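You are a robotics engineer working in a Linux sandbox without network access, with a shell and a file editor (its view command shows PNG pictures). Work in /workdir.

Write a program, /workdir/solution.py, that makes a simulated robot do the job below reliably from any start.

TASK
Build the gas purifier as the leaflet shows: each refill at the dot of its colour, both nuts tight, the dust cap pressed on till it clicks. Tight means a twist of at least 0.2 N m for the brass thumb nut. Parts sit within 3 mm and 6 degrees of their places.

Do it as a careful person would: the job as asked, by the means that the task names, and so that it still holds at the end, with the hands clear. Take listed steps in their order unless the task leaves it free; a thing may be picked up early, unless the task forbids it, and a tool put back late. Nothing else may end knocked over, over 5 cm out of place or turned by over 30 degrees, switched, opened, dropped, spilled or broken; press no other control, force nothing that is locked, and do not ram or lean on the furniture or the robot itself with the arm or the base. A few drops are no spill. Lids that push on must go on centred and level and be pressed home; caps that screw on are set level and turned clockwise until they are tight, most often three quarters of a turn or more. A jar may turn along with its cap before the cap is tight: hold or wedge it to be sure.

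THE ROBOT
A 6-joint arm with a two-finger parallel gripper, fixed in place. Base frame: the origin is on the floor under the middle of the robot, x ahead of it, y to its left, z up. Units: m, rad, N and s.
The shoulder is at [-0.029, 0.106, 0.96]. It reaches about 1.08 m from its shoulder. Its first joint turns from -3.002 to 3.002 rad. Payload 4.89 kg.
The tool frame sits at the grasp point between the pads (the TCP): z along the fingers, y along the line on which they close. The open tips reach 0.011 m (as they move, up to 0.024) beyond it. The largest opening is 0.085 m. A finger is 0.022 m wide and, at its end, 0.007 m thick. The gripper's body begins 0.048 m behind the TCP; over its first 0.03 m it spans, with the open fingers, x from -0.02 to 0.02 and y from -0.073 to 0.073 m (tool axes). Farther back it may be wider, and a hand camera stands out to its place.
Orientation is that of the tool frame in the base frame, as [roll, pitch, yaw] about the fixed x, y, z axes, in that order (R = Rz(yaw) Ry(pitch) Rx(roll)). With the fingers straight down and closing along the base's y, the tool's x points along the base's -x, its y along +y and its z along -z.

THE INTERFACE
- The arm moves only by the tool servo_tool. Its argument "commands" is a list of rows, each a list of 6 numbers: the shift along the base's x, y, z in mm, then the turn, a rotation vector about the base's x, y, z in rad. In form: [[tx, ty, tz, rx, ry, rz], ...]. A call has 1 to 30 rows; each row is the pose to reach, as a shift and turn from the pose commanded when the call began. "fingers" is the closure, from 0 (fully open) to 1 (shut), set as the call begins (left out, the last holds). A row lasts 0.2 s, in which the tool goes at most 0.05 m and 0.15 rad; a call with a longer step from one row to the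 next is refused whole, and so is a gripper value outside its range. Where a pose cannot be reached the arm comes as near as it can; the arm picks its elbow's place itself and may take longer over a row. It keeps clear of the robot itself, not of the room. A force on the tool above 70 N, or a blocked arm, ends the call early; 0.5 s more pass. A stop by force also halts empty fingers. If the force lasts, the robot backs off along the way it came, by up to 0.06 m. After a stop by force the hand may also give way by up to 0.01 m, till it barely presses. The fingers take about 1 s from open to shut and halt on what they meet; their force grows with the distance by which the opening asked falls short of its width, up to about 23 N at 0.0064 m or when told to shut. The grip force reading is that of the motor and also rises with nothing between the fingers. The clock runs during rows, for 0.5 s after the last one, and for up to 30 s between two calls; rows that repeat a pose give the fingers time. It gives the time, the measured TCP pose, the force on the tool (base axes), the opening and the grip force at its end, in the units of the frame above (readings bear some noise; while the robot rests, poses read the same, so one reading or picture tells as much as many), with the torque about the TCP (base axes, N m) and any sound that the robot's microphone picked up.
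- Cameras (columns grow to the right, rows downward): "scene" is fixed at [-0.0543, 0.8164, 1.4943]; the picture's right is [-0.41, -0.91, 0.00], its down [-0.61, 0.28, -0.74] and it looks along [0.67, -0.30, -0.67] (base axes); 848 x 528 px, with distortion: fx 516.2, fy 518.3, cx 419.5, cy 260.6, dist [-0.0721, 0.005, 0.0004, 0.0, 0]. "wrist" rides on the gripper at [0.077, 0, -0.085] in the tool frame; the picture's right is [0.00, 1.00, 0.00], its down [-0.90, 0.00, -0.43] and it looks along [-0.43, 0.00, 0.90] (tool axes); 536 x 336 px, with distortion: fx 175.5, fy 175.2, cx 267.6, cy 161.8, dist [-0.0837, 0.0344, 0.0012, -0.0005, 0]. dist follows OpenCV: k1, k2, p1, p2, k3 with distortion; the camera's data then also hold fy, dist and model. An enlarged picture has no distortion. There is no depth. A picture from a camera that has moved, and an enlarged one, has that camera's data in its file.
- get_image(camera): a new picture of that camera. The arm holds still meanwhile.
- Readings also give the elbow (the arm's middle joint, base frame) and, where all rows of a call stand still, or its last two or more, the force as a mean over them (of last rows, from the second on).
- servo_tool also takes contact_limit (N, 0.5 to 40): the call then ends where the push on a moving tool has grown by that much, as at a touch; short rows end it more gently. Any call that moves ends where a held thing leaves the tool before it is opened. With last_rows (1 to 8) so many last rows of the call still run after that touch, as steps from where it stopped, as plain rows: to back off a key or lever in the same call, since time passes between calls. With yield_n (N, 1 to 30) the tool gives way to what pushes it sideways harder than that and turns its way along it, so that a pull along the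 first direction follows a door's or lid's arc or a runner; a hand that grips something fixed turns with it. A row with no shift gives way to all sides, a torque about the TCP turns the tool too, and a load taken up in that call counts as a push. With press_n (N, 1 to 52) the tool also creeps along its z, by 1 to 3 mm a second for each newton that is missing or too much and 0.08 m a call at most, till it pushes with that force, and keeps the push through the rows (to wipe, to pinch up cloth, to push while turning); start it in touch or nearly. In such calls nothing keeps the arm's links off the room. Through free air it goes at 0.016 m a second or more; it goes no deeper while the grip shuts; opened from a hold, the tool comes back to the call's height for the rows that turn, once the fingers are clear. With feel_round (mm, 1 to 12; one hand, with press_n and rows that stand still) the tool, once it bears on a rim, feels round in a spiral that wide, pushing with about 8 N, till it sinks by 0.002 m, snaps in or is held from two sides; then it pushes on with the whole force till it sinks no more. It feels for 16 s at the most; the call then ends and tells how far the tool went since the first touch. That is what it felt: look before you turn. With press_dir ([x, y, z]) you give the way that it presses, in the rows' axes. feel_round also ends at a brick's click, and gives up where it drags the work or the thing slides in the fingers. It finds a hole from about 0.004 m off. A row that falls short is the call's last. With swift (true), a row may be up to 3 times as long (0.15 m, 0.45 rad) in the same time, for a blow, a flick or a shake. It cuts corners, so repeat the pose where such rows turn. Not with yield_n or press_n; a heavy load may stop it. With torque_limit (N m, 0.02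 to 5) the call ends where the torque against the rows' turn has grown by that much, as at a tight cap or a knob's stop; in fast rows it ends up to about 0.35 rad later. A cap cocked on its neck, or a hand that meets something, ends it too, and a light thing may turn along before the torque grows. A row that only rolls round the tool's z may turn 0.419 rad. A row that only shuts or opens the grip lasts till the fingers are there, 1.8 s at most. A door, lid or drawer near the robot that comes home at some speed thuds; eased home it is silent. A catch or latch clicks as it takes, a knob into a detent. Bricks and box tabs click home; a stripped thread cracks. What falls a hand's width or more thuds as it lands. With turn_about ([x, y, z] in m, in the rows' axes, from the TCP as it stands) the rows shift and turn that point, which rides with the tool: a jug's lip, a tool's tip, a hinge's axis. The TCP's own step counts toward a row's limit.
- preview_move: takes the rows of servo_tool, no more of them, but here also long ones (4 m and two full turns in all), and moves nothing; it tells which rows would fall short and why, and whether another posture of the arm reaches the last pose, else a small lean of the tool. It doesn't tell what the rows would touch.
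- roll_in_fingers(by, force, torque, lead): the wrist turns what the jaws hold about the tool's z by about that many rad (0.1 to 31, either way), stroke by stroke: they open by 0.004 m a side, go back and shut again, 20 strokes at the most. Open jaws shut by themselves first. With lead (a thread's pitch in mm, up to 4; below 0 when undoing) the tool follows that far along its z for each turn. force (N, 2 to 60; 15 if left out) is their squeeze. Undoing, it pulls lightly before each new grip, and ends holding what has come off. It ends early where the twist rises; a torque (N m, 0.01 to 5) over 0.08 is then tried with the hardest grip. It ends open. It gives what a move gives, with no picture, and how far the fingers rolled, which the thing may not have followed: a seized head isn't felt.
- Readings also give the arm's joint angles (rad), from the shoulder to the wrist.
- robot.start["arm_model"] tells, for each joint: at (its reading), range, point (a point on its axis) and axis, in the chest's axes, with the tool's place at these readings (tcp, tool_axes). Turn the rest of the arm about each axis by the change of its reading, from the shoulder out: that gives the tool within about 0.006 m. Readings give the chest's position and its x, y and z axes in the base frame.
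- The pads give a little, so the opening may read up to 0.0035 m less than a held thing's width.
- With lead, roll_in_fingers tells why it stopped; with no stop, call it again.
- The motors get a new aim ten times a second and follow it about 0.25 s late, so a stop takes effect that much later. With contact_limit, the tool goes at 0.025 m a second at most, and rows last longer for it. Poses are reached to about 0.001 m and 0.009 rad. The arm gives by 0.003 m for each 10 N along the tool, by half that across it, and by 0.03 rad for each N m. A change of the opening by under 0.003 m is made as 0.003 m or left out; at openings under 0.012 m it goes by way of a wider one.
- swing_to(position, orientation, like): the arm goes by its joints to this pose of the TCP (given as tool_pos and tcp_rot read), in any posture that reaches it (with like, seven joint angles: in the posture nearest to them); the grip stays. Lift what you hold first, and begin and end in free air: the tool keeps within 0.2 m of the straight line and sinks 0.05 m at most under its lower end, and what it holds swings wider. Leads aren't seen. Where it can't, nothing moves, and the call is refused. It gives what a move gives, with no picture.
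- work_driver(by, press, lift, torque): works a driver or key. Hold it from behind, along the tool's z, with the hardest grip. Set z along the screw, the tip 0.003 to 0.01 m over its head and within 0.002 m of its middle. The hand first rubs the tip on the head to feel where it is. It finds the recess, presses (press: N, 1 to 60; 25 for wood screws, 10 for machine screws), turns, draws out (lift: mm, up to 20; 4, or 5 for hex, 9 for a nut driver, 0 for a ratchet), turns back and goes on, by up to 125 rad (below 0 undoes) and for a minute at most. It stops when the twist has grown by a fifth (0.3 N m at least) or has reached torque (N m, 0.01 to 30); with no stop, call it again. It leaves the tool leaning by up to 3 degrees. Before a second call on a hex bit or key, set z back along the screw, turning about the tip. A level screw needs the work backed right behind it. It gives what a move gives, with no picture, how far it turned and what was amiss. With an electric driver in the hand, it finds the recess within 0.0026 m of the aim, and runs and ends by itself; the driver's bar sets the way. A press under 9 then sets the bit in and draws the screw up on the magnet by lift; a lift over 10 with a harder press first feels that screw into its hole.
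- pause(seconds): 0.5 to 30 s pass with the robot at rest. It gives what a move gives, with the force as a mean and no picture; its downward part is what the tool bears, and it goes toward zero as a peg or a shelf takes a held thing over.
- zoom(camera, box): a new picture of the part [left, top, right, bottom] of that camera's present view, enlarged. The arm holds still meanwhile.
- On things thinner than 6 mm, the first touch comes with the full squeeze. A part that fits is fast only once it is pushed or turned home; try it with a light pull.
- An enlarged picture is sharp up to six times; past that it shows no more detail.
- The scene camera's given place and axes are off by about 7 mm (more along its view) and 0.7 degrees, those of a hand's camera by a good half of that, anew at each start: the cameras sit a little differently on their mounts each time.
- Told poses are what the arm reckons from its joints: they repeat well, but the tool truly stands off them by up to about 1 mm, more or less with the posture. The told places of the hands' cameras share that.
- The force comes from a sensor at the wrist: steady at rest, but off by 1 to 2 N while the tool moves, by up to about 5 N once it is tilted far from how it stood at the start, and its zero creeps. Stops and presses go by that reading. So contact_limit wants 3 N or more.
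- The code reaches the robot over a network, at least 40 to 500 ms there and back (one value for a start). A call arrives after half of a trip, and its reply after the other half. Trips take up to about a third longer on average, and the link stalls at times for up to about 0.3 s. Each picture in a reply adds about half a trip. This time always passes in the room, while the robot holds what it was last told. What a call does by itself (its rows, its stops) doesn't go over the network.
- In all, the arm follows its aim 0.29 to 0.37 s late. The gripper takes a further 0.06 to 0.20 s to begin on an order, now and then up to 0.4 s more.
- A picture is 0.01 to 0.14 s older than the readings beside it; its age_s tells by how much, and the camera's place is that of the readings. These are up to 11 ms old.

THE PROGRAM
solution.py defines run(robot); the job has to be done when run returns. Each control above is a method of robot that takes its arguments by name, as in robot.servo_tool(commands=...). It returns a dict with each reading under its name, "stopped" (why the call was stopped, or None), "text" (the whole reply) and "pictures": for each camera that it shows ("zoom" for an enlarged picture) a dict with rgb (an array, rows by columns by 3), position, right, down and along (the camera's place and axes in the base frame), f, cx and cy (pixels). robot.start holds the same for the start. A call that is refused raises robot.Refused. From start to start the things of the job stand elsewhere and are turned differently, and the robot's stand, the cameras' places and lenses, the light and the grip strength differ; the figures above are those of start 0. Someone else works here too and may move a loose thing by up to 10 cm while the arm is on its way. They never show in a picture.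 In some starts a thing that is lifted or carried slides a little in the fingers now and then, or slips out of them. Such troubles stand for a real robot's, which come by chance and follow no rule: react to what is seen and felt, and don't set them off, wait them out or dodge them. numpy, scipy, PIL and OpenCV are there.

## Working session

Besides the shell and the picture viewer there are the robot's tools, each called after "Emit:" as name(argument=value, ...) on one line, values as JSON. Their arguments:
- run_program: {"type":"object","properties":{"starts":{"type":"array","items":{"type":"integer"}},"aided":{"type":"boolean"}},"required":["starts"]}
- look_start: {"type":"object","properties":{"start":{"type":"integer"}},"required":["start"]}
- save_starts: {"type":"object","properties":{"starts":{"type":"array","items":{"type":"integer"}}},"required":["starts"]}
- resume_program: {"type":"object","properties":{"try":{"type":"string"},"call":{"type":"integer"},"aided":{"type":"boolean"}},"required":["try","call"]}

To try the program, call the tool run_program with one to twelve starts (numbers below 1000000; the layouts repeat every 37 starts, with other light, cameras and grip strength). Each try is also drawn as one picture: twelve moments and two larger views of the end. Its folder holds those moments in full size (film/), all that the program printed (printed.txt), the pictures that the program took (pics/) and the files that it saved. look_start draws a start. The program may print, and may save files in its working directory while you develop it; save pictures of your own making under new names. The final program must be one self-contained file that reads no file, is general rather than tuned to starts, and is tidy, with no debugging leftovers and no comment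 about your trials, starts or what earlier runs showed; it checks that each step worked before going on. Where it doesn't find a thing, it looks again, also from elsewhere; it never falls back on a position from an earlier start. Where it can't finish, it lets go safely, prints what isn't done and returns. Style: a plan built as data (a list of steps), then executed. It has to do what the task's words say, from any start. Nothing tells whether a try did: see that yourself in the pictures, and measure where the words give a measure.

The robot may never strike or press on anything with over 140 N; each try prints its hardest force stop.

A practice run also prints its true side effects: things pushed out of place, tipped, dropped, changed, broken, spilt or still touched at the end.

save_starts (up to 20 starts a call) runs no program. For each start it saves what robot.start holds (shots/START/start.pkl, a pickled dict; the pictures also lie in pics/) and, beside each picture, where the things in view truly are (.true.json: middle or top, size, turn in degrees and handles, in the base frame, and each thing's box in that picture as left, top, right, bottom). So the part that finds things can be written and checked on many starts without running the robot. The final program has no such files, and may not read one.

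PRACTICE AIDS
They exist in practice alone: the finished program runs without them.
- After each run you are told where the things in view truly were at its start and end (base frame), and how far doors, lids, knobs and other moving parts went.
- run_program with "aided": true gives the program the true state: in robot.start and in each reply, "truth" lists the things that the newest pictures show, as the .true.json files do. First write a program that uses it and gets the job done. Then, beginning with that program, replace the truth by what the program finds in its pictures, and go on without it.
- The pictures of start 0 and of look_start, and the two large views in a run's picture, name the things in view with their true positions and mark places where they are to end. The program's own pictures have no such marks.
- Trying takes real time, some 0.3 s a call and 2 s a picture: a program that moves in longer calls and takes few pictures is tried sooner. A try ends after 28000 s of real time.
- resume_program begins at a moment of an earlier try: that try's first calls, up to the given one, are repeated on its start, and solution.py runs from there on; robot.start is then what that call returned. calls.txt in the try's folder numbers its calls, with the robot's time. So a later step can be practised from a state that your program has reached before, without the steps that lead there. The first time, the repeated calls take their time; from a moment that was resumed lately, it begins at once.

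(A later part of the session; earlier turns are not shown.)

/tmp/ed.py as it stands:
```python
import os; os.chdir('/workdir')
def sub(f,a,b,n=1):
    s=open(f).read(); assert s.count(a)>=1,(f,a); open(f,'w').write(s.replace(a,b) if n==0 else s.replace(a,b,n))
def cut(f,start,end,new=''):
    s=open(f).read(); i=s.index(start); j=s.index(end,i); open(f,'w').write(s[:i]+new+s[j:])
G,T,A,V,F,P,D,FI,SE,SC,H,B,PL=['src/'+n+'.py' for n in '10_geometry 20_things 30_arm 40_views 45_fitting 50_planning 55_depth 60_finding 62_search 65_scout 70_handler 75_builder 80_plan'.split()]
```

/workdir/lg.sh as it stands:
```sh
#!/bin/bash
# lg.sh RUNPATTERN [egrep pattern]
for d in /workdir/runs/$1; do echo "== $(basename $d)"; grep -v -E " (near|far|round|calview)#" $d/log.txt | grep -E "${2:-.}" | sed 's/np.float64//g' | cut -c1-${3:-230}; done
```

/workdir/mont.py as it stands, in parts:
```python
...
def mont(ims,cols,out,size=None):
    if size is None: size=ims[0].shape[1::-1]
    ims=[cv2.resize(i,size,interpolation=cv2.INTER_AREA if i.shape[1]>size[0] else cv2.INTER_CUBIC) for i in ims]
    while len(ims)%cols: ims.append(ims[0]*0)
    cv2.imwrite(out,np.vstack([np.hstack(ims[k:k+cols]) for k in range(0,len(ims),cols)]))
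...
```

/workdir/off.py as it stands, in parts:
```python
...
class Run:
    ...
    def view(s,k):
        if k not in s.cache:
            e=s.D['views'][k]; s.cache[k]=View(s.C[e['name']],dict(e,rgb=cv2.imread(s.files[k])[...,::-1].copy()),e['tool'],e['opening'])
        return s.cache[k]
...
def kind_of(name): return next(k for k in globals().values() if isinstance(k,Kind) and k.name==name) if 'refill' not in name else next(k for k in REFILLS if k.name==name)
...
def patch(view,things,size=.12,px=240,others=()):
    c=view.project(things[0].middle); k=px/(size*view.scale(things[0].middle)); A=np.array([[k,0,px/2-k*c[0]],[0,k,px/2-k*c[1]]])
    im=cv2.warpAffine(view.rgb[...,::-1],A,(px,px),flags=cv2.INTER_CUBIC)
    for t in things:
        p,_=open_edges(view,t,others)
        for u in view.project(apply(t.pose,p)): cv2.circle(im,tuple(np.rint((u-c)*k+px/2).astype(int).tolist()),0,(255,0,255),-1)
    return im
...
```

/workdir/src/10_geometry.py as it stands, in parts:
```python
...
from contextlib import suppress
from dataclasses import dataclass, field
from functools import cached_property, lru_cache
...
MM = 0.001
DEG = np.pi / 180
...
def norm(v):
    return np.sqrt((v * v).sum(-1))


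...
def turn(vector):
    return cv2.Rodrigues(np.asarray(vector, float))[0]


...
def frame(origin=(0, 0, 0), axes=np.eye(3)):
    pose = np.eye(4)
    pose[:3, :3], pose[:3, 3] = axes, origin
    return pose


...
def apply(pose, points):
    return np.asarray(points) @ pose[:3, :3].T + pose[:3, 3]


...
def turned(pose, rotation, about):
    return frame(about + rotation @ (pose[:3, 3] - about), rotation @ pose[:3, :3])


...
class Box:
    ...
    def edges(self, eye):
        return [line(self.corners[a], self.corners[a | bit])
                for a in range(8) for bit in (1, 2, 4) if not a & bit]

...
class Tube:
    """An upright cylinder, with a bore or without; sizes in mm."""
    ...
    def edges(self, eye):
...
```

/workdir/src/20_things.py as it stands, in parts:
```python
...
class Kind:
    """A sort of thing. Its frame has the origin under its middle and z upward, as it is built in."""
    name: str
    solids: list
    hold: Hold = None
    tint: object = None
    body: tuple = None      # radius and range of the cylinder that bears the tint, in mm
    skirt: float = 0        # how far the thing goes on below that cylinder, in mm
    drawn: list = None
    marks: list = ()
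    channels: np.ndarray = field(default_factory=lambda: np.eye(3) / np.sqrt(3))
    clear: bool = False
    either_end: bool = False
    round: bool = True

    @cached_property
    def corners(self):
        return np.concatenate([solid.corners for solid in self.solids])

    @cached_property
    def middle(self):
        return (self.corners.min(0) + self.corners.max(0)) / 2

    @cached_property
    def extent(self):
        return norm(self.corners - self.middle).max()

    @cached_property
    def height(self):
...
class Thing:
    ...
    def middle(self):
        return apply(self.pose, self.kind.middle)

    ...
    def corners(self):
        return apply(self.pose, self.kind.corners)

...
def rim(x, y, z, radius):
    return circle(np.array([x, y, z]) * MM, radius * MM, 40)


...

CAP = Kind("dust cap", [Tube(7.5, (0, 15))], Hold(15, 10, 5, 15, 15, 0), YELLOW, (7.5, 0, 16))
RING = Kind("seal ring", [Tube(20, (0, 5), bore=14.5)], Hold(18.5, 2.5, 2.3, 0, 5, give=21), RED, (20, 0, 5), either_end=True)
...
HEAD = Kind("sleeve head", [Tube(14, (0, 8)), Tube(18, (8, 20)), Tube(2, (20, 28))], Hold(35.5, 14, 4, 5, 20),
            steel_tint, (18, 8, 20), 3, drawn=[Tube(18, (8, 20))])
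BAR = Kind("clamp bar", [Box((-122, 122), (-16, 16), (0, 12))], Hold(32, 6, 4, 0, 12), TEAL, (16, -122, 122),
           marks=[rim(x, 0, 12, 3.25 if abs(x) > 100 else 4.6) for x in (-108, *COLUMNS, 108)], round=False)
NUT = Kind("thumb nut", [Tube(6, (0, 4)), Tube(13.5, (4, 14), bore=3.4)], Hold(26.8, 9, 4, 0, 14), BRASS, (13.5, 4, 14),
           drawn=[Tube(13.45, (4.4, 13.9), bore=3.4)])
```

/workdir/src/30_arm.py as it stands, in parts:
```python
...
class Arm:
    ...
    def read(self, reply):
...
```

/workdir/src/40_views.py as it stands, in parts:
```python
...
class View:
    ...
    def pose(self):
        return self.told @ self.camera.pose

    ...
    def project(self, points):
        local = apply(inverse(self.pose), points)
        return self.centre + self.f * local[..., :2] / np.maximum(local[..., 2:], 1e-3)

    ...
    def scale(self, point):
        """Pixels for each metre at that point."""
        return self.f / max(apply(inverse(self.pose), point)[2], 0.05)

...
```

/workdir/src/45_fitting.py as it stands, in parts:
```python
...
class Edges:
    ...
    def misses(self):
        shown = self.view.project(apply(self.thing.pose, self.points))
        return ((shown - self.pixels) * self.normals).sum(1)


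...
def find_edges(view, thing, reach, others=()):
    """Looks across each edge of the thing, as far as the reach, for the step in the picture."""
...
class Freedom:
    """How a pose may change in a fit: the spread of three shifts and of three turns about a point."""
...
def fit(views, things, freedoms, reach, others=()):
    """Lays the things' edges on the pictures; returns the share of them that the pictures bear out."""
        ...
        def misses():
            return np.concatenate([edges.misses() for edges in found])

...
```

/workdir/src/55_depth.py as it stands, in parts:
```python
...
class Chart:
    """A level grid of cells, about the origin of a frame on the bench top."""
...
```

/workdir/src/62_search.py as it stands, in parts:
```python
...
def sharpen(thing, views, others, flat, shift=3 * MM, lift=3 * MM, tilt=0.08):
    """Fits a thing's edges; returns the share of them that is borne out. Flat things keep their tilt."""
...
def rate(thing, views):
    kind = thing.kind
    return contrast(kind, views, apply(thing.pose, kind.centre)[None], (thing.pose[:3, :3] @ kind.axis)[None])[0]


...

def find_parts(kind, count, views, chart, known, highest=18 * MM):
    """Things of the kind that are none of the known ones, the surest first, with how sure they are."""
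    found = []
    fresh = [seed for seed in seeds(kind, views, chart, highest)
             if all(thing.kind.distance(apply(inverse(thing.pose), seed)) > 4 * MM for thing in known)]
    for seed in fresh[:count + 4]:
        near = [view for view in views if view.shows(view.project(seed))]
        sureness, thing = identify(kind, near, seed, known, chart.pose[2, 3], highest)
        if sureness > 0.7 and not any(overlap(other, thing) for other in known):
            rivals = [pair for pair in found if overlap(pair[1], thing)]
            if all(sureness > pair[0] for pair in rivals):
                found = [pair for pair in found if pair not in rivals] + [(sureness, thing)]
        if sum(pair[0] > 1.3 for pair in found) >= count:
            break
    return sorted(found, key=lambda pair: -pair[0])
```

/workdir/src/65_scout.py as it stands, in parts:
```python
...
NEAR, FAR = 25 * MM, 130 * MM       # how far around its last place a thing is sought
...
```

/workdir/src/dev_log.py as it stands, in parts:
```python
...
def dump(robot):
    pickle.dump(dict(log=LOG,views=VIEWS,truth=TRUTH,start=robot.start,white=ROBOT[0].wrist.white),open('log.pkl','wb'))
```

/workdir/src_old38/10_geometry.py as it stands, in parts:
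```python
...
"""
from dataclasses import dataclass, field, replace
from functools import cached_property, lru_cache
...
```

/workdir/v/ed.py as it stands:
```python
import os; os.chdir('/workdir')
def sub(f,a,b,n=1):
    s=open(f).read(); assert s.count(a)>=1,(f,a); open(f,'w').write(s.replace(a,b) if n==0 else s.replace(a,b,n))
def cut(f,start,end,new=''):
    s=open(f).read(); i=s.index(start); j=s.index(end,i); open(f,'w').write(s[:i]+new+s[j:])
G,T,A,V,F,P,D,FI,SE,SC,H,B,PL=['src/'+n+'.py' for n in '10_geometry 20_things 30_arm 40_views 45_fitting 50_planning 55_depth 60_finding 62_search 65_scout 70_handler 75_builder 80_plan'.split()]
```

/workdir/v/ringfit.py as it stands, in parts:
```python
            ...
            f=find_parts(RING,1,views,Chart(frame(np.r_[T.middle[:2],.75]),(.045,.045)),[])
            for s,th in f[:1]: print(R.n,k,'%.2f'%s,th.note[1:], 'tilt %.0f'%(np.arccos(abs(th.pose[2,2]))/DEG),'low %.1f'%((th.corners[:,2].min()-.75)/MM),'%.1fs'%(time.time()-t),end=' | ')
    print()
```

```bash
cd /workdir; ./lg.sh '047_start24' '.' 200 | head -120
```

```text
== 047_start24
   0.0 sight#0 False
   0.0 sight#1 True
   5.7 first#2 True
  21.6 cal#3 1.00 750.94 [3.59 2.68 -3.03] [-1.30 4.18 2.52]
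  49.4 spot clamp bar [((1.3), array([650., 161., 765.]), 4)]
  49.4 spot seal ring [((1.89), array([255., 629., 768.]), 0), ((1.89), array([202., 682., 767.]), 0), ((1.88), array([149., 735., 766.]), 0)]
  49.4 spot dust cap [((1.48), array([637., 297., 767.]), 0)]
  49.4 spot thumb nut [((1.89), array([690., 244., 766.]), 0), ((1.54), array([584., 350., 765.]), 0)]
  49.4 spot frit [((1.73), array([198., 784., 767.]), 0), ((1.69), array([305., 679., 767.]), 0), ((1.65), array([251., 732., 767.]), 0)]
  49.4 spot blue refill [((1.47), array([478., 753., 760.]), 90)]
  49.4 spot green refill [((1.57), array([242., 877., 793.]), 0)]
  49.4 spot black refill [((1.04), array([410., 843., 765.]), 90)]
  49.4 spot sleeve head [((1.68), array([683., 343., 774.]), 0), ((1.65), array([645., 454., 773.]), 0), ((1.51), array([737., 290., 778.]), 25)]
  49.4 spot sleeve [((1.03), array([602., 610., 804.]), 0), ((1.01), array([662., 572., 804.]), 0), ((0.88), array([819., 321., 808.]), 0)]
  49.4 STEP 0 dust cap on the port call 43
  88.5 spot dust cap [((1.53), array([636., 297., 766.]), 0)]
  88.5 seek#23 dust cap ((0.83), 0.71, True) [-0.34 0.27 -1.43] 8.33 0.00
  88.5 carry ((4.721415618778758), -10, -70)
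  93.3 hover#25 0.98 1.00 [-0.21 0.61 0.18]
  96.0 down 0.00
  97.3 grip 14.80 29.50 [0.20 1.20 1.10]
 102.6 base#26 1.00 [1.00 1.00 1.00] [-0.46 -0.05 -0.40] 0.01
 102.6 load#27 0.88 [0.88 0.19 0.05 0.18 0.05 0.20] [-0.29 0.59 -0.04] [-0.01 0.01 0.00] 14.80
 106.4 load#28 0.92 [0.92 0.29 0.11 0.18 0.11 0.17] [-0.30 0.57 -0.04] [-0.01 0.04 0.00] 14.80
 106.4 base#29 1.00 [1.00 1.00 1.00] [-0.62 0.32 -0.10] 1.38
 108.3 miss 0.55 0.06
 108.3 lined [0.25 -0.47 13.60]
 110.0 lower [0.18 -0.26 4.70] [0.10 0.60 0.50] [-0.09 0.03 -0.01]
 112.3 heard heard: snap
 112.3 press 31.81 [-3.00 -1.50 12.80]
 115.9 STEP 1 seal ring at the blue dot call 67
 122.2 spot seal ring [((1.74), array([254., 630., 768.]), 0)]
 122.2 seek#31 seal ring ((1.0), 0.74, True) [-0.56 0.81 0.11] 15.20 0.00
 126.8 hover#33 0.74 1.00 [-0.54 0.28 -0.08]
 144.2 spot seal ring [((1.59), array([287., 616., 764.]), 11)]
 144.2 seek#35 seal ring ((1.0), 0.74, False) [-0.42 -1.14 3.49] 7.72 11.40
 144.2 carry ((1.2735740578344958), 0, -150)
 149.0 hover#37 0.82 1.00 [0.61 0.44 -0.29]
 152.6 down 4.73
 155.2 grip 18.90 30.10 [0.20 -0.40 4.00]
 162.3 base#38 1.00 [1.00 1.00 0.00] [0.99 0.24 0.15] -1.96
 165.4 base#39 1.00 [1.00 1.00 0.00] [0.33 0.30 0.35] -0.13
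 167.1 miss 0.64 0.29
 167.1 lined [-0.32 -0.39 -0.38]
 170.0 base#40 1.00 [1.00 1.00 0.00] [-0.31 -0.18 0.13] 0.23
 170.0 ring#41 1.71 [0.12 4.16 6.52] 27.34 -64.96
 170.0 settle -50.00 [np.float32(5.9098744), np.float32(3.2466753)]
 179.4 hoop 39.60 3.30 [3.34 3.03 0.61]
 180.7 drawn [0.14 0.23 0.41] [0.50 0.50 0.40]
 186.1 tamp 22 4.60 [-0.30 -0.20 1.10]
 188.8 tamp2 22 4.10 [-1.40 -1.50 6.90]
 192.4 tamp 30 11.70 [0.10 0.30 1.60]
 195.1 tamp2 30 11.40 [-0.50 -0.50 6.80]
 197.2 base#42 1.00 [1.00 1.00 1.00] [-0.32 -0.59 -0.11] 0.01
 197.2 ring#43 1.70 [-3.47 3.45 7.27] 17.91 -5.12
 197.2 settle -0.00 [np.float32(-9.999999), np.float32(-10.922988)]
 204.1 hoop 38.00 0.10 [0.98 5.63 39.53]
 205.1 drawn [0.78 5.43 39.33] [-0.90 -0.70 4.30]
 209.8 tamp 22 26.52 [1.80 1.50 3.10]
 212.5 tamp2 22 27.02 [-0.50 0.00 5.50]
 217.3 tamp 30 33.72 [0.60 -0.20 2.20]
 220.0 tamp2 30 33.62 [-0.50 0.00 7.40]
 222.2 base#44 1.00 [1.00 1.00 1.00] [0.20 -0.44 0.07] -0.72
 222.2 ring#45 1.71 [-3.23 2.60 6.71] 26.86 50.58
 222.2 settle -50.00 [np.float32(5.9098744), np.float32(1.8566682)]
 229.8 hoop 38.70 1.00 [0.20 4.07 0.46]
 230.9 drawn [0.20 3.47 0.16] [0.70 -0.60 1.10]
 236.1 tamp 22 1.75 [0.30 0.50 1.60]
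 238.8 tamp2 22 1.25 [1.00 0.70 6.10]
 242.4 tamp 30 8.35 [-0.20 0.30 1.00]
 245.1 tamp2 30 6.45 [-0.30 -3.10 4.10]
 247.2 base#46 1.00 [1.00 1.00 1.00] [-0.33 0.46 0.10] 0.58
 247.2 ring#47 1.18 [-0.19 0.38 0.06] 0.36 -37.89
 247.2 STEP 2 seal ring at the green dot call 157
 254.9 spot seal ring [((1.73), array([201., 683., 768.]), 0)]
 254.9 seek#49 seal ring ((1.0), 0.73, True) [-0.44 0.85 0.93] 15.27 0.00
 259.7 hover#51 0.77 1.00 [0.31 0.42 -0.17]
 277.4 spot seal ring [((1.55), array([194., 649., 764.]), 13)]
 277.4 seek#53 seal ring ((1.0), 0.7, False) [-14.07 1.79 3.40] 7.00 13.34
 277.4 carry ((2.0969192409373503), 0, -90)
 280.2 hover#55 0.80 1.00 [-0.52 0.44 -0.26]
 283.6 down 5.34
 286.1 grip 19.20 30.20 [0.30 -0.40 3.40]
 292.5 base#56 1.00 [1.00 1.00 1.00] [-0.01 0.23 0.09] 0.90
 295.6 base#57 1.00 [1.00 1.00 1.00] [0.13 -0.18 -0.13] -0.24
 297.3 miss 0.72 0.14
 297.3 lined [-0.28 0.59 0.08]
 300.2 base#58 1.00 [1.00 1.00 1.00] [0.13 0.16 0.06] -0.00
 300.2 ring#59 1.77 [3.04 0.08 6.17] 27.04 97.64
 300.2 settle -140.00 [np.float32(11.319323), np.float32(9.455017)]
 308.3 hoop 38.00 0.80 [2.01 -2.26 0.04]
 309.5 drawn [1.61 -2.06 -0.26] [0.70 -1.00 0.50]
 315.1 tamp 22 -1.07 [-0.20 1.00 4.90]
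 319.2 tamp 30 -1.37 [-0.70 0.60 4.00]
 321.3 base#60 1.00 [1.00 1.00 1.00] [0.13 0.07 0.07] -0.44
 321.3 ring#61 1.75 [-0.47 -0.48 -1.00] 1.08 23.45
 321.3 STEP 3 seal ring at the black dot call 211
 329.7 spot seal ring [((1.74), array([148., 736., 768.]), 0)]
 329.7 seek#63 seal ring ((1.0), 0.74, True) [-0.49 0.87 1.14] 15.11 0.00
 333.9 hover#65 0.76 1.00 [0.74 0.24 -0.01]
 351.4 spot seal ring [((1.63), array([135., 704., 763.]), 16)]
 351.4 seek#67 seal ring ((1.0), 0.78, False) [-19.69 3.08 2.82] 5.67 15.57
 351.4 carry ((1.1093933895672643), 0, -30)
 354.6 hover#69 0.78 1.00 [-0.45 0.55 -0.26]
 358.0 down 6.84
 360.9 grip 18.50 30.10 [0.00 -0.30 3.70]
 366.0 base#70 1.00 [0.00 1.00 1.00] [-0.00 -0.50 -0.12] -0.92
 369.2 base#71 1.00 [0.00 1.00 1.00] [-0.33 -0.09 -0.15] 0.63
 370.9 miss 0.40 0.24
 370.9 lined [0.17 0.35 -0.20]
 373.8 base#72 1.00 [0.00 1.00 1.00] [0.10 -0.27 -0.16] -0.63
 373.8 ring#73 1.74 [0.59 3.21 6.56] 26.22 81.80
 373.8 settle -50.00 [np.float32(5.919116), np.float32(4.5767817)]
 380.5 hoop 37.60 0.00 [3.29 1.39 -0.00]
 381.8 drawn [1.89 1.19 0.20] [2.00 0.80 0.40]
 387.0 tamp 22 2.79 [0.70 0.10 1.30]
 389.6 tamp2 22 -0.71 [-0.60 -1.90 4.90]
 393.7 tamp 30 -1.31 [-0.80 0.40 4.60]
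 396.4 base#74 1.00 [1.00 1.00 1.00] [-0.31 0.22 -0.16] 0.89
```

```bash
cd /workdir && ./lg.sh '047_start14' '.' 200 | awk '/STEP 1 /{f=1} /STEP 4 /{f=0} f' | head -130
```

```text
 113.8 STEP 1 seal ring at the blue dot call 66
 121.8 spot seal ring [((1.81), array([384., 621., 769.]), 0)]
 121.8 seek#30 seal ring ((1.0), 0.81, True) [-0.09 0.75 -0.43] 15.16 0.00
 126.9 hover#32 0.74 1.00 [-0.72 0.26 -0.22]
 144.0 spot seal ring [((1.74), array([421., 627., 761.]), 0)]
 144.0 seek#34 seal ring ((1.0), 0.74, True) [1.78 -0.84 -0.21] 7.73 0.00
 144.0 carry ((2.5704618004719566), 0, -150)
 147.0 hover#36 0.81 1.00 [-0.38 0.27 -0.31]
 150.0 down 3.85
 153.5 grip 18.30 27.80 [0.70 -0.90 4.90]
 161.2 heard heard: thud
 161.2 TROUBLE stopped in row 7: the held thing left the tool; the commanded pose is now the measured one
 190.7 spot clamp bar [((1.83), array([738., 259., 773.]), 3)]
 190.7 spot seal ring [((1.94), array([332., 675., 769.]), 0), ((1.94), array([280., 729., 769.]), 0), ((1.67), array([473., 628., 759.]), 21)]
 190.7 spot thumb nut [((1.85), array([830., 245., 766.]), 0), ((1.81), array([724., 351., 766.]), 0)]
 190.7 spot frit [((1.75), array([331., 777., 769.]), 0), ((1.71), array([435., 669., 769.]), 0), ((1.7), array([383., 723., 769.]), 0)]
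 190.7 spot blue refill [((1.53), array([613., 727., 762.]), 90)]
 190.7 spot green refill [((1.32), array([341., 911., 774.]), 117)]
 190.7 spot black refill [((1.28), array([435., 815., 794.]), 0)]
 190.7 spot sleeve head [((1.56), array([786., 453., 774.]), 0), ((1.56), array([876., 291., 774.]), 0), ((1.53), array([862., 370., 774.]), 0)]
 190.7 spot sleeve [((1.28), array([755., 543., 804.]), 0), ((1.14), array([952., 479., 769.]), 90), ((0.99), array([838., 567., 804.]), 0)]
 227.7 spot seal ring [((1.81), array([332., 675., 769.]), 0)]
 227.7 seek#52 seal ring ((1.0), 0.81, True) [-0.09 0.60 -0.19] 15.47 0.00
 231.4 hover#54 0.76 1.00 [0.06 0.32 -0.35]
 248.7 spot seal ring [((1.88), array([341., 637., 761.]), 0)]
 248.7 seek#56 seal ring ((1.0), 0.88, True) [2.99 -3.48 -0.70] 7.42 0.00
 248.7 carry ((2.9213754247866053), 0, -150)
 252.4 hover#58 0.83 1.00 [-0.27 -0.07 -0.12]
 255.4 down 3.87
 258.4 grip 18.90 27.90 [0.80 1.70 5.20]
 265.2 base#59 1.00 [1.00 1.00 0.00] [0.39 0.64 0.38] -0.08
 268.9 base#60 1.00 [1.00 1.00 0.00] [-0.03 -0.04 0.25] -0.38
 270.8 miss 0.57 0.16
 270.8 lined [-0.41 -0.15 -0.07]
 273.6 base#61 1.00 [1.00 1.00 0.00] [-0.28 0.03 0.02] 0.34
 273.6 ring#62 1.86 [-0.56 1.53 6.21] 24.38 -89.30
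 273.6 settle -140.00 [np.float32(7.0239596), np.float32(6.477632)]
 281.0 hoop 38.10 0.20 [0.45 1.37 0.47]
 282.1 drawn [0.45 1.37 0.47] [1.00 0.00 -0.10]
 287.7 tamp 22 -1.64 [0.60 0.10 1.90]
 291.9 tamp 30 -2.34 [1.80 0.70 2.40]
 294.1 base#63 1.00 [1.00 1.00 1.00] [-0.04 -0.19 0.04] 0.26
 294.1 ring#64 1.76 [0.06 -0.69 -0.83] 1.13 17.09
 294.1 STEP 2 seal ring at the green dot call 181
 302.2 spot seal ring [((1.61), array([473., 629., 759.]), 18)]
 302.2 seek#66 seal ring ((1.0), 0.76, False) [0.25 0.80 -0.05] -0.70 18.39
 302.2 carry None
 302.2 stage None
 302.2 TROUBLE there is no room to grip the seal ring
 311.9 spot seal ring [((1.86), array([280., 729., 769.]), 0)]
 311.9 seek#69 seal ring ((1.0), 0.86, True) [-0.02 0.38 -0.37] 15.34 0.00
 317.1 spot seal ring [((1.81), array([280., 730., 769.]), 0)]
 317.1 seek#72 seal ring ((1.0), 0.81, True) [-0.11 0.10 0.28] 15.62 0.00
 321.0 hover#74 0.76 1.00 [-0.02 0.41 -0.43]
 338.2 spot seal ring [((1.67), array([291., 697., 766.]), 13)]
 338.2 seek#76 seal ring ((1.0), 0.82, False) [4.64 2.67 3.92] 7.77 12.74
 338.2 carry ((0.9595097629255271), 0, -90)
 341.9 hover#78 0.80 1.00 [-0.30 0.23 -0.46]
 345.4 down 3.89
 348.2 grip 19.20 28.30 [1.20 -0.40 5.30]
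 355.6 base#79 1.00 [1.00 1.00 1.00] [0.22 -0.21 -0.13] -0.25
 358.8 base#80 1.00 [1.00 1.00 1.00] [-0.17 -0.06 0.05] 0.28
 360.4 miss 0.80 0.14
 360.4 lined [0.27 0.72 0.18]
 363.4 base#81 1.00 [1.00 1.00 1.00] [-0.07 0.07 -0.14] -0.35
 363.4 ring#82 1.83 [2.80 -0.03 6.18] 25.95 97.77
 363.4 settle -40.00 [np.float32(11.319323), np.float32(9.573279)]
 371.7 hoop 39.30 2.70 [1.93 -2.08 -0.45]
 373.0 drawn [0.83 -1.08 -0.45] [1.20 -1.00 0.00]
 378.3 tamp 22 1.75 [0.50 1.80 0.50]
 381.0 tamp2 22 -1.45 [1.00 0.50 5.30]
 385.3 tamp 30 -2.25 [-0.10 0.50 1.10]
 387.4 base#83 1.00 [1.00 1.00 1.00] [0.36 -0.10 0.11] -0.39
 387.4 ring#84 1.80 [-0.38 -0.32 -0.70] 0.99 -9.95
 387.4 STEP 3 seal ring at the black dot call 250
 394.9 spot seal ring [((1.6), array([473., 629., 759.]), 18)]
 394.9 seek#86 seal ring ((1.0), 0.75, False) [0.14 0.12 0.02] -0.53 18.18
 394.9 carry None
 394.9 stage None
 394.9 TROUBLE there is no room to grip the seal ring
 404.3 spot seal ring [((1.77), array([473., 629., 759.]), 20)]
 404.3 seek#89 seal ring ((0.99), 0.92, False) [0.01 -0.27 -0.30] -1.44 19.86
 409.9 spot seal ring [((1.59), array([473., 629., 759.]), 18)]
 409.9 seek#92 seal ring ((1.0), 0.74, False) [-0.16 0.13 0.51] -0.41 18.39
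 409.9 carry None
 409.9 stage None
 409.9 TROUBLE there is no room to grip the seal ring
 439.9 spot clamp bar [((1.81), array([739., 259., 774.]), 3)]
 439.9 spot seal ring [((1.68), array([473., 628., 759.]), 21)]
 439.9 spot thumb nut [((1.85), array([831., 245., 766.]), 0), ((1.82), array([724., 350., 766.]), 0)]
 439.9 spot frit [((1.75), array([331., 777., 769.]), 0), ((1.73), array([383., 723., 769.]), 0), ((1.71), array([435., 669., 769.]), 0)]
 439.9 spot blue refill [((1.52), array([612., 727., 762.]), 90)]
 439.9 spot green refill [((1.32), array([345., 912., 761.]), 91)]
 439.9 spot black refill [((1.3), array([434., 815., 794.]), 0)]
 439.9 spot sleeve head [((1.58), array([876., 291., 774.]), 0), ((1.57), array([786., 453., 774.]), 0), ((1.53), array([862., 370., 774.]), 0)]
 439.9 spot sleeve [((1.14), array([755., 544., 804.]), 0), ((1.08), array([953., 480., 769.]), 90), ((0.91), array([837., 567., 804.]), 0)]
 476.2 spot seal ring [((1.57), array([473., 629., 759.]), 19)]
 476.2 seek#109 seal ring ((1.0), 0.72, False) [0.08 0.76 0.17] -0.65 18.78
 476.2 carry None
 476.2 stage None
 476.2 TROUBLE there is no room to grip the seal ring
 507.1 spot clamp bar [((1.73), array([739., 259., 772.]), 1)]
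 507.1 spot seal ring [((1.67), array([473., 629., 759.]), 21)]
 507.1 spot thumb nut [((1.85), array([830., 245., 767.]), 0), ((1.79), array([724., 350., 767.]), 0)]
 507.1 spot frit [((1.74), array([331., 777., 769.]), 0), ((1.73), array([383., 723., 769.]), 0), ((1.71), array([435., 669., 769.]), 0)]
 507.1 spot blue refill [((1.52), array([613., 727., 762.]), 90)]
 507.1 spot green refill [((1.29), array([341., 911., 774.]), 116)]
 507.1 spot black refill [((1.34), array([435., 815., 794.]), 0)]
 507.1 spot sleeve head [((1.59), array([876., 291., 775.]), 0), ((1.56), array([786., 453., 774.]), 0), ((1.54), array([862., 370., 775.]), 0)]
 507.1 spot sleeve [((1.21), array([755., 544., 804.]), 0), ((1.13), array([953., 478., 768.]), 90), ((0.99), array([837., 567., 805.]), 0)]
 543.1 spot seal ring [((1.62), array([473., 629., 759.]), 18)]
 543.1 seek#126 seal ring ((1.0), 0.77, False) [0.10 0.85 -0.05] -0.93 18.25
 543.1 carry None
 543.1 stage None
 543.1 TROUBLE there is no room to grip the seal ring
 547.5 FAILED seal ring at the black dot 4 attempts have failed
```

```bash
cd /workdir && cat > v/t.py <<'EOF'
import os; os.chdir('/workdir')
exec(open('off.py').read())
R=Run('047_start24'); ims=[]
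for e in R.log:
    if e['tag']=='ring' and e['view']<50:
        v=R.view(e['view']); t=[Thing(kind_of(n),p) for n,p in e['things']]
        ims.append(patch(v,t,.09,360))
R=Run('047_start14')
for k in (65,66,67):
    v=R.view(k); ims.append(cv2.resize(v.rgb[...,::-1],(480,300)))
a=np.hstack(ims[:4]); b=np.hstack(ims[4:])
cv2.imwrite('v/a.png',np.vstack([a,b]))
EOF
timeout 200 python3 v/t.py; cat mont.py | head -20
```

```text
import cv2, numpy as np, glob, sys
def mont(ims,cols,out,size=None):
    if size is None: size=ims[0].shape[1::-1]
    ims=[cv2.resize(i,size,interpolation=cv2.INTER_AREA if i.shape[1]>size[0] else cv2.INTER_CUBIC) for i in ims]
    while len(ims)%cols: ims.append(ims[0]*0)
    cv2.imwrite(out,np.vstack([np.hstack(ims[k:k+cols]) for k in range(0,len(ims),cols)]))
if __name__=='__main__':
    # mont.py run cols width idx...
    d=glob.glob(f'runs/{sys.argv[1]}*')[0]; cols=int(sys.argv[2]); w=int(sys.argv[3]); ims=[]
    for a in sys.argv[4:]:
        lo,hi=(map(int,a.split('-')) if '-' in a else (int(a),int(a)))
        for k in range(lo,hi+1):
            for f in sorted(glob.glob(f'{d}/pics/{k:03d}_*.png')):
                im=cv2.imread(f); im=cv2.resize(im,(w,int(w*.625))); cv2.putText(im,str(k),(3,18),0,.6,(0,0,255),2); ims.append(im)
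    mont(ims,cols,'v/a.png')
```

View /workdir/v/a.png

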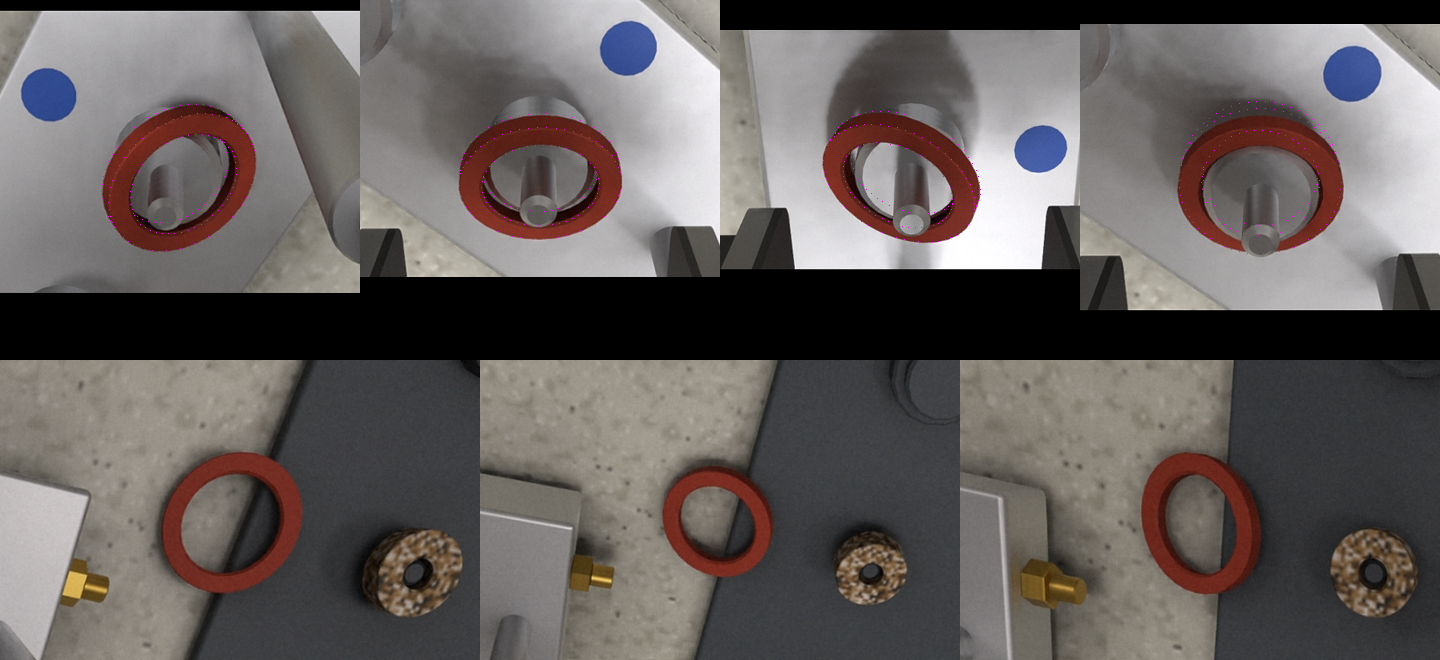

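```bash
cd /workdir && cat > v/t.py <<'EOF'
import os; os.chdir('/workdir')
exec(open('off.py').read())
ims=[]
for n in (3,9,19,26):
    R=Run(f'046_start{n}')
    for e in R.log:
        if e['tag']=='odd':
            t=[Thing(kind_of(nm),p) for nm,p in e['things']]
            v=R.view(e['view']-1); c=v.project(t[0].middle); size=.085; px=200; k=px/(size*v.scale(t[0].middle)); A=np.array([[k,0,px/2-k*c[0]],[0,k,px/2-k*c[1]]])
            im=cv2.warpAffine(v.rgb[...,::-1],A,(px,px),flags=cv2.INTER_CUBIC); cv2.putText(im,f"{n}:{e['view']}",(3,16),0,.55,(0,0,255),2); ims.append(im)
mont(ims,7,'v/a.png')
EOF
timeout 200 python3 v/t.py
```

```text
(no output)
```

View /workdir/v/a.png

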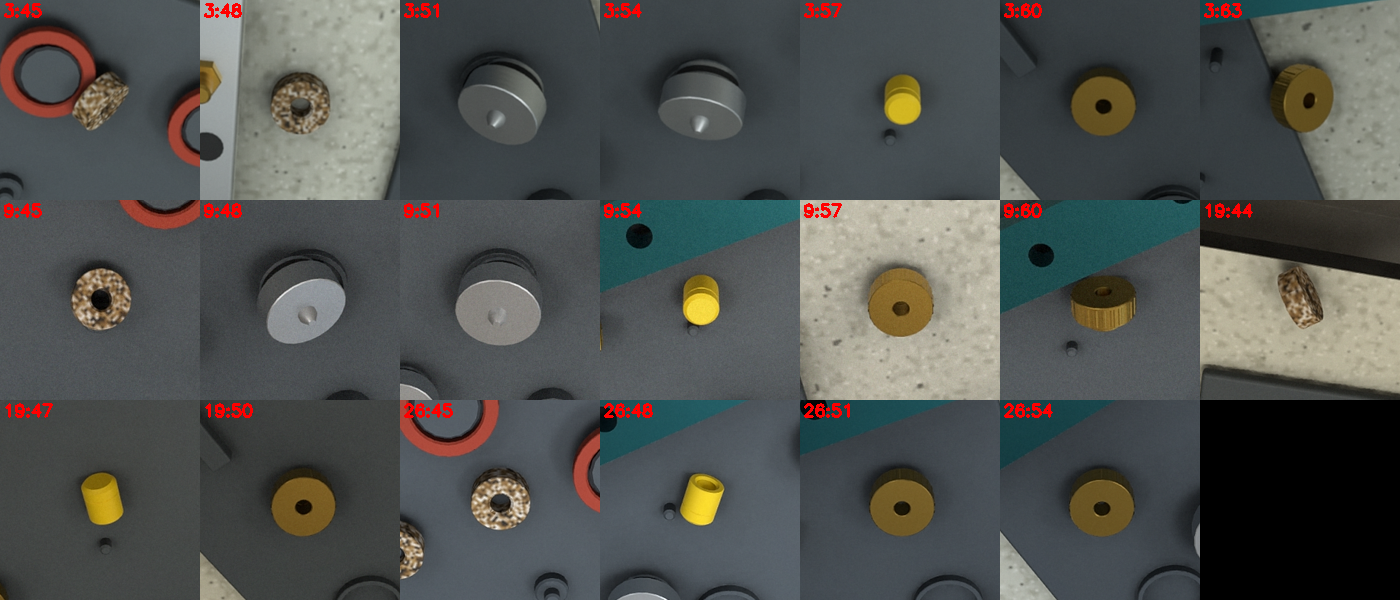

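```bash
cd /workdir && cat > v/t.py <<'EOF'
import os; os.chdir('/workdir')
exec(open('off.py').read())
ims=[]
for n,ks in ((26,[48]),(19,[47]),(3,[63,51]),(9,[60,54])):
    R=Run(f'046_start{n}')
    for e in R.log:
        if e['tag']=='odd' and e['view'] in ks:
          for d in (2,1,0):
            t=[Thing(kind_of(nm),p) for nm,p in e['things']]
            v=R.view(e['view']-d); c=v.project(t[0].middle); size=.05; px=250; k=px/(size*v.scale(t[0].middle)); A=np.array([[k,0,px/2-k*c[0]],[0,k,px/2-k*c[1]]])
            im=cv2.warpAffine(v.rgb[...,::-1],A,(px,px),flags=cv2.INTER_CUBIC); cv2.putText(im,f"{n}:{e['view']-d} {v.scale(t[0].middle)/1000:.1f}",(3,16),0,.55,(0,0,255),2); ims.append(im)
mont(ims,6,'v/a.png')
EOF
timeout 200 python3 v/t.py
```

```text
(no output)
```

View /workdir/v/a.png

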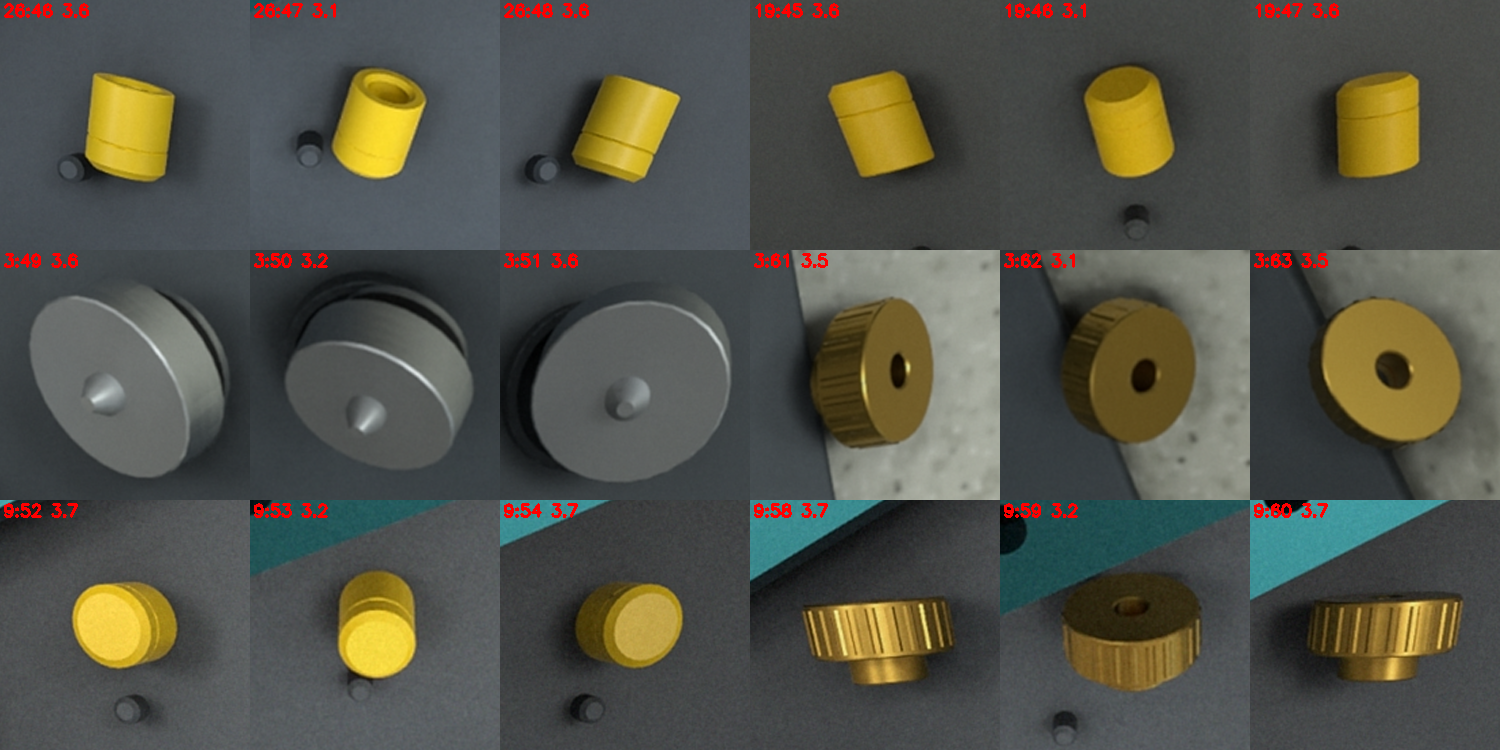

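```bash
cd /workdir && cp -r src src_old47 && cat > /tmp/e.py <<'EOF'
exec(open('/workdir/v/ed.py').read())
sub(T,"    marks: list = ()\n","    marks: list = ()\n    telltales: list = ()    # edges by which its ends are told apart\n")
sub(T,'''YELLOW, (7.5, 0, 16))''','''YELLOW, (7.5, 0, 16),
           telltales=[rim(0, 0, 11.3, 7.55), rim(0, 0, -0.1, 4.4)])''')
sub(T,'''drawn=[Tube(18, (8, 20))])''','''drawn=[Tube(18, (8, 20))],
            telltales=[rim(0, 0, 20, 3.7), rim(0, 0, 0, 14), rim(0, 0, 8, 14)])''')
sub(T,'''[Tube(6, (0, 4)), Tube(13.5''','''[Tube(6.7, (0, 4)), Tube(13.5''')
sub(T,'''drawn=[Tube(13.45, (4.4, 13.9), bore=3.4)])''','''drawn=[Tube(13.45, (4.4, 13.9), bore=3.4)], telltales=[rim(0, 0, 0, 6.7), rim(0, 0, 4, 6.7)])''')
sub(T,'''    @cached_property
    def axis(self):''','''    @cached_property
    def short(self):
        return self.extent < 25 * MM

    @cached_property
    def axis(self):''')
sub(G,"from dataclasses import dataclass, field","from dataclasses import dataclass, field, replace")
sub(SE,'''def find_parts(''','''def right_way_up(thing, views, known):
    """The thing, or the same turned end for end, whichever the telltale edges speak for."""
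    marked = replace(thing.kind, drawn=[], marks=thing.kind.telltales)

    def evidence(pose):
        found = [edges for view in views if (edges := find_edges(view, Thing(marked, pose), 1 * MM, known))]
        return 5 * pose[2, 2] + sum(np.sum(edges.weights * (np.abs(edges.misses()) < 2) - 0.4) for edges in found)

    over = turned(thing.pose, turn(np.pi * thing.pose[:3, 1]), apply(thing.pose, thing.kind.centre))
    thing.ends = (round(evidence(thing.pose)), round(evidence(over)))
    return Thing(thing.kind, max(thing.pose, over, key=evidence)) if marked.marks else thing


def tumbled(thing, views, known):
    """The pose in which a short thing's edges fit best, out of all the ways in which it may have come to rest."""
    kind, centre = thing.kind, apply(thing.pose, thing.kind.centre)

    def refined(pose, turns):
        trial = Thing(kind, pose)
        freedom = Freedom(trial, (3 * MM,) * 3 + (turns, turns, 0), centre, turn_axes=pose[:3, :3])
        return fit(views, [trial], [freedom], 3.5 * MM, known) + rate(trial, views) / 2, trial.pose

    slants = [turn(yaw * DEG * Z) @ turn(tilt * DEG * Y)
              for tilt, step in ((0, 360), (20, 60), (42, 36), (65, 30), (90, 24)) for yaw in range(0, 180 if tilt == 90 else 360, step)]
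    tries = [refined(frame(centre - axes @ kind.centre, axes), 0.2) for axes in slants]
    for count in 6, 2:
        tries = [refined(pose, 0.1) for _, pose in sorted(tries, key=lambda pair: -pair[0])[:count]]
    return Thing(kind, max(tries, key=lambda pair: pair[0])[1])


def find_parts(''')
EOF
python3 /tmp/e.py; cat > v/t.py <<'EOF'
import os; os.chdir('/workdir')
exec(open('off.py').read())
ims=[]
for n in map(int,sys.argv[1:]):
    R=Run(f'046_start{n}'); top=R.base.pose[2,3]-.001
    for e in R.log:
        if e['tag']=='odd':
            p=[Thing(kind_of(nm),p) for nm,p in e['things']][0]; kind=p.kind
            vs=[R.view(e['view']-d) for d in (2,1,0)]
            known=[t for t in (Thing(kind_of(nm),q) for nm,q in e['all']) if not(t.kind is kind and norm(t.middle-p.middle)<.02)]
            r=kind.extent+NEAR; t0=time.time()
            f=find_parts(kind,1,vs,Chart(frame(np.r_[p.middle[:2],top]),(r,r)),known)
            if not f: print(n,e['view'],kind.name,'NOT FOUND'); t=p; s=0
            else: s,t=f[0]
            t1=time.time(); u=tumbled(t,vs,known); t2=time.time(); w=right_way_up(u,vs,known)
            sh=lambda t:round(fit(vs,[Thing(kind,t.pose)],[],2.5*MM,known) if 0 else sharpen(Thing(kind,t.pose),vs,known,False),2)
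            print(n,e['view'],kind.name,'old %.2f'%s,getattr(t,'note',0),round(np.arccos(np.clip(t.pose[2,2],-1,1))/DEG),'| new',round(np.arccos(np.clip(u.pose[2,2],-1,1))/DEG),sh(u),round(rate(u,vs),2),u.ends,'->',round(np.arccos(np.clip(w.pose[2,2],-1,1))/DEG),'low %.1f'%((w.corners[:,2].min()-top)/MM),np.round(w.middle/MM),'%.1f %.1fs'%(t1-t0,t2-t1))
            ims.append(patch(vs[1],[Thing(replace(kind,marks=kind.telltales),w.pose)],.06,200))
pickle.dump(ims,open(f'/tmp/ims{sys.argv[1]}.pkl','wb'))
EOF
(OMP_NUM_THREADS=1 timeout 400 python3 v/t.py 3 19 > /tmp/o1 2>&1 & OMP_NUM_THREADS=1 timeout 400 python3 v/t.py 9 26 > /tmp/o2 2>&1; wait); cat /tmp/o1 /tmp/o2 | sed 's/np.float64//g'; python3 -c "
import pickle
from mont import mont
mont(pickle.load(open('/tmp/ims3.pkl','rb'))+pickle.load(open('/tmp/ims9.pkl','rb')),7,'v/a.png')"
```

```text
Traceback (most recent call last):
  File "/workdir/v/t.py", line 15, in <module>
    t1=time.time(); u=tumbled(t,vs,known); t2=time.time(); w=right_way_up(u,vs,known)
                                                             ~~~~~~~~~~~~^^^^^^^^^^^^
  File "/workdir/src/62_search.py", line 148, in right_way_up
    thing.ends = (round(evidence(thing.pose)), round(evidence(over)))
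                        ~~~~~~~~^^^^^^^^^^^^
  File "/workdir/src/62_search.py", line 144, in evidence
    found = [edges for view in views if (edges := find_edges(view, Thing(marked, pose), 1 * MM, known))]
                                                  ~~~~~~~~~~^^^^^^^^^^^^^^^^^^^^^^^^^^^^^^^^^^^^^^^^^^
  File "/workdir/src/45_fitting.py", line 39, in find_edges
    points, tangents = open_edges(view, thing, others)
                       ~~~~~~~~~~^^^^^^^^^^^^^^^^^^^^^
  File "/workdir/src/45_fitting.py", line 24, in open_edges
    points, tangents = (np.concatenate(part) for part in zip(*thing.kind.edges(eye)))
    ^^^^^^^^^^^^^^^^
ValueError: not enough values to unpack (expected 2, got 0)
Traceback (most recent call last):
  File "/workdir/v/t.py", line 15, in <module>
    t1=time.time(); u=tumbled(t,vs,known); t2=time.time(); w=right_way_up(u,vs,known)
                                                             ~~~~~~~~~~~~^^^^^^^^^^^^
  File "/workdir/src/62_search.py", line 148, in right_way_up
    thing.ends = (round(evidence(thing.pose)), round(evidence(over)))
                        ~~~~~~~~^^^^^^^^^^^^
  File "/workdir/src/62_search.py", line 144, in evidence
    found = [edges for view in views if (edges := find_edges(view, Thing(marked, pose), 1 * MM, known))]
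                                                  ~~~~~~~~~~^^^^^^^^^^^^^^^^^^^^^^^^^^^^^^^^^^^^^^^^^^
  File "/workdir/src/45_fitting.py", line 39, in find_edges
    points, tangents = open_edges(view, thing, others)
                       ~~~~~~~~~~^^^^^^^^^^^^^^^^^^^^^
  File "/workdir/src/45_fitting.py", line 24, in open_edges
    points, tangents = (np.concatenate(part) for part in zip(*thing.kind.edges(eye)))
    ^^^^^^^^^^^^^^^^
ValueError: not enough values to unpack (expected 2, got 0)Traceback (most recent call last):
  File "<string>", line 4, in <module>
    mont(pickle.load(open('/tmp/ims3.pkl','rb'))+pickle.load(open('/tmp/ims9.pkl','rb')),7,'v/a.png')
                     ~~~~^^^^^^^^^^^^^^^^^^^^^^
FileNotFoundError: [Errno 2] No such file or directory: '/tmp/ims3.pkl'
```

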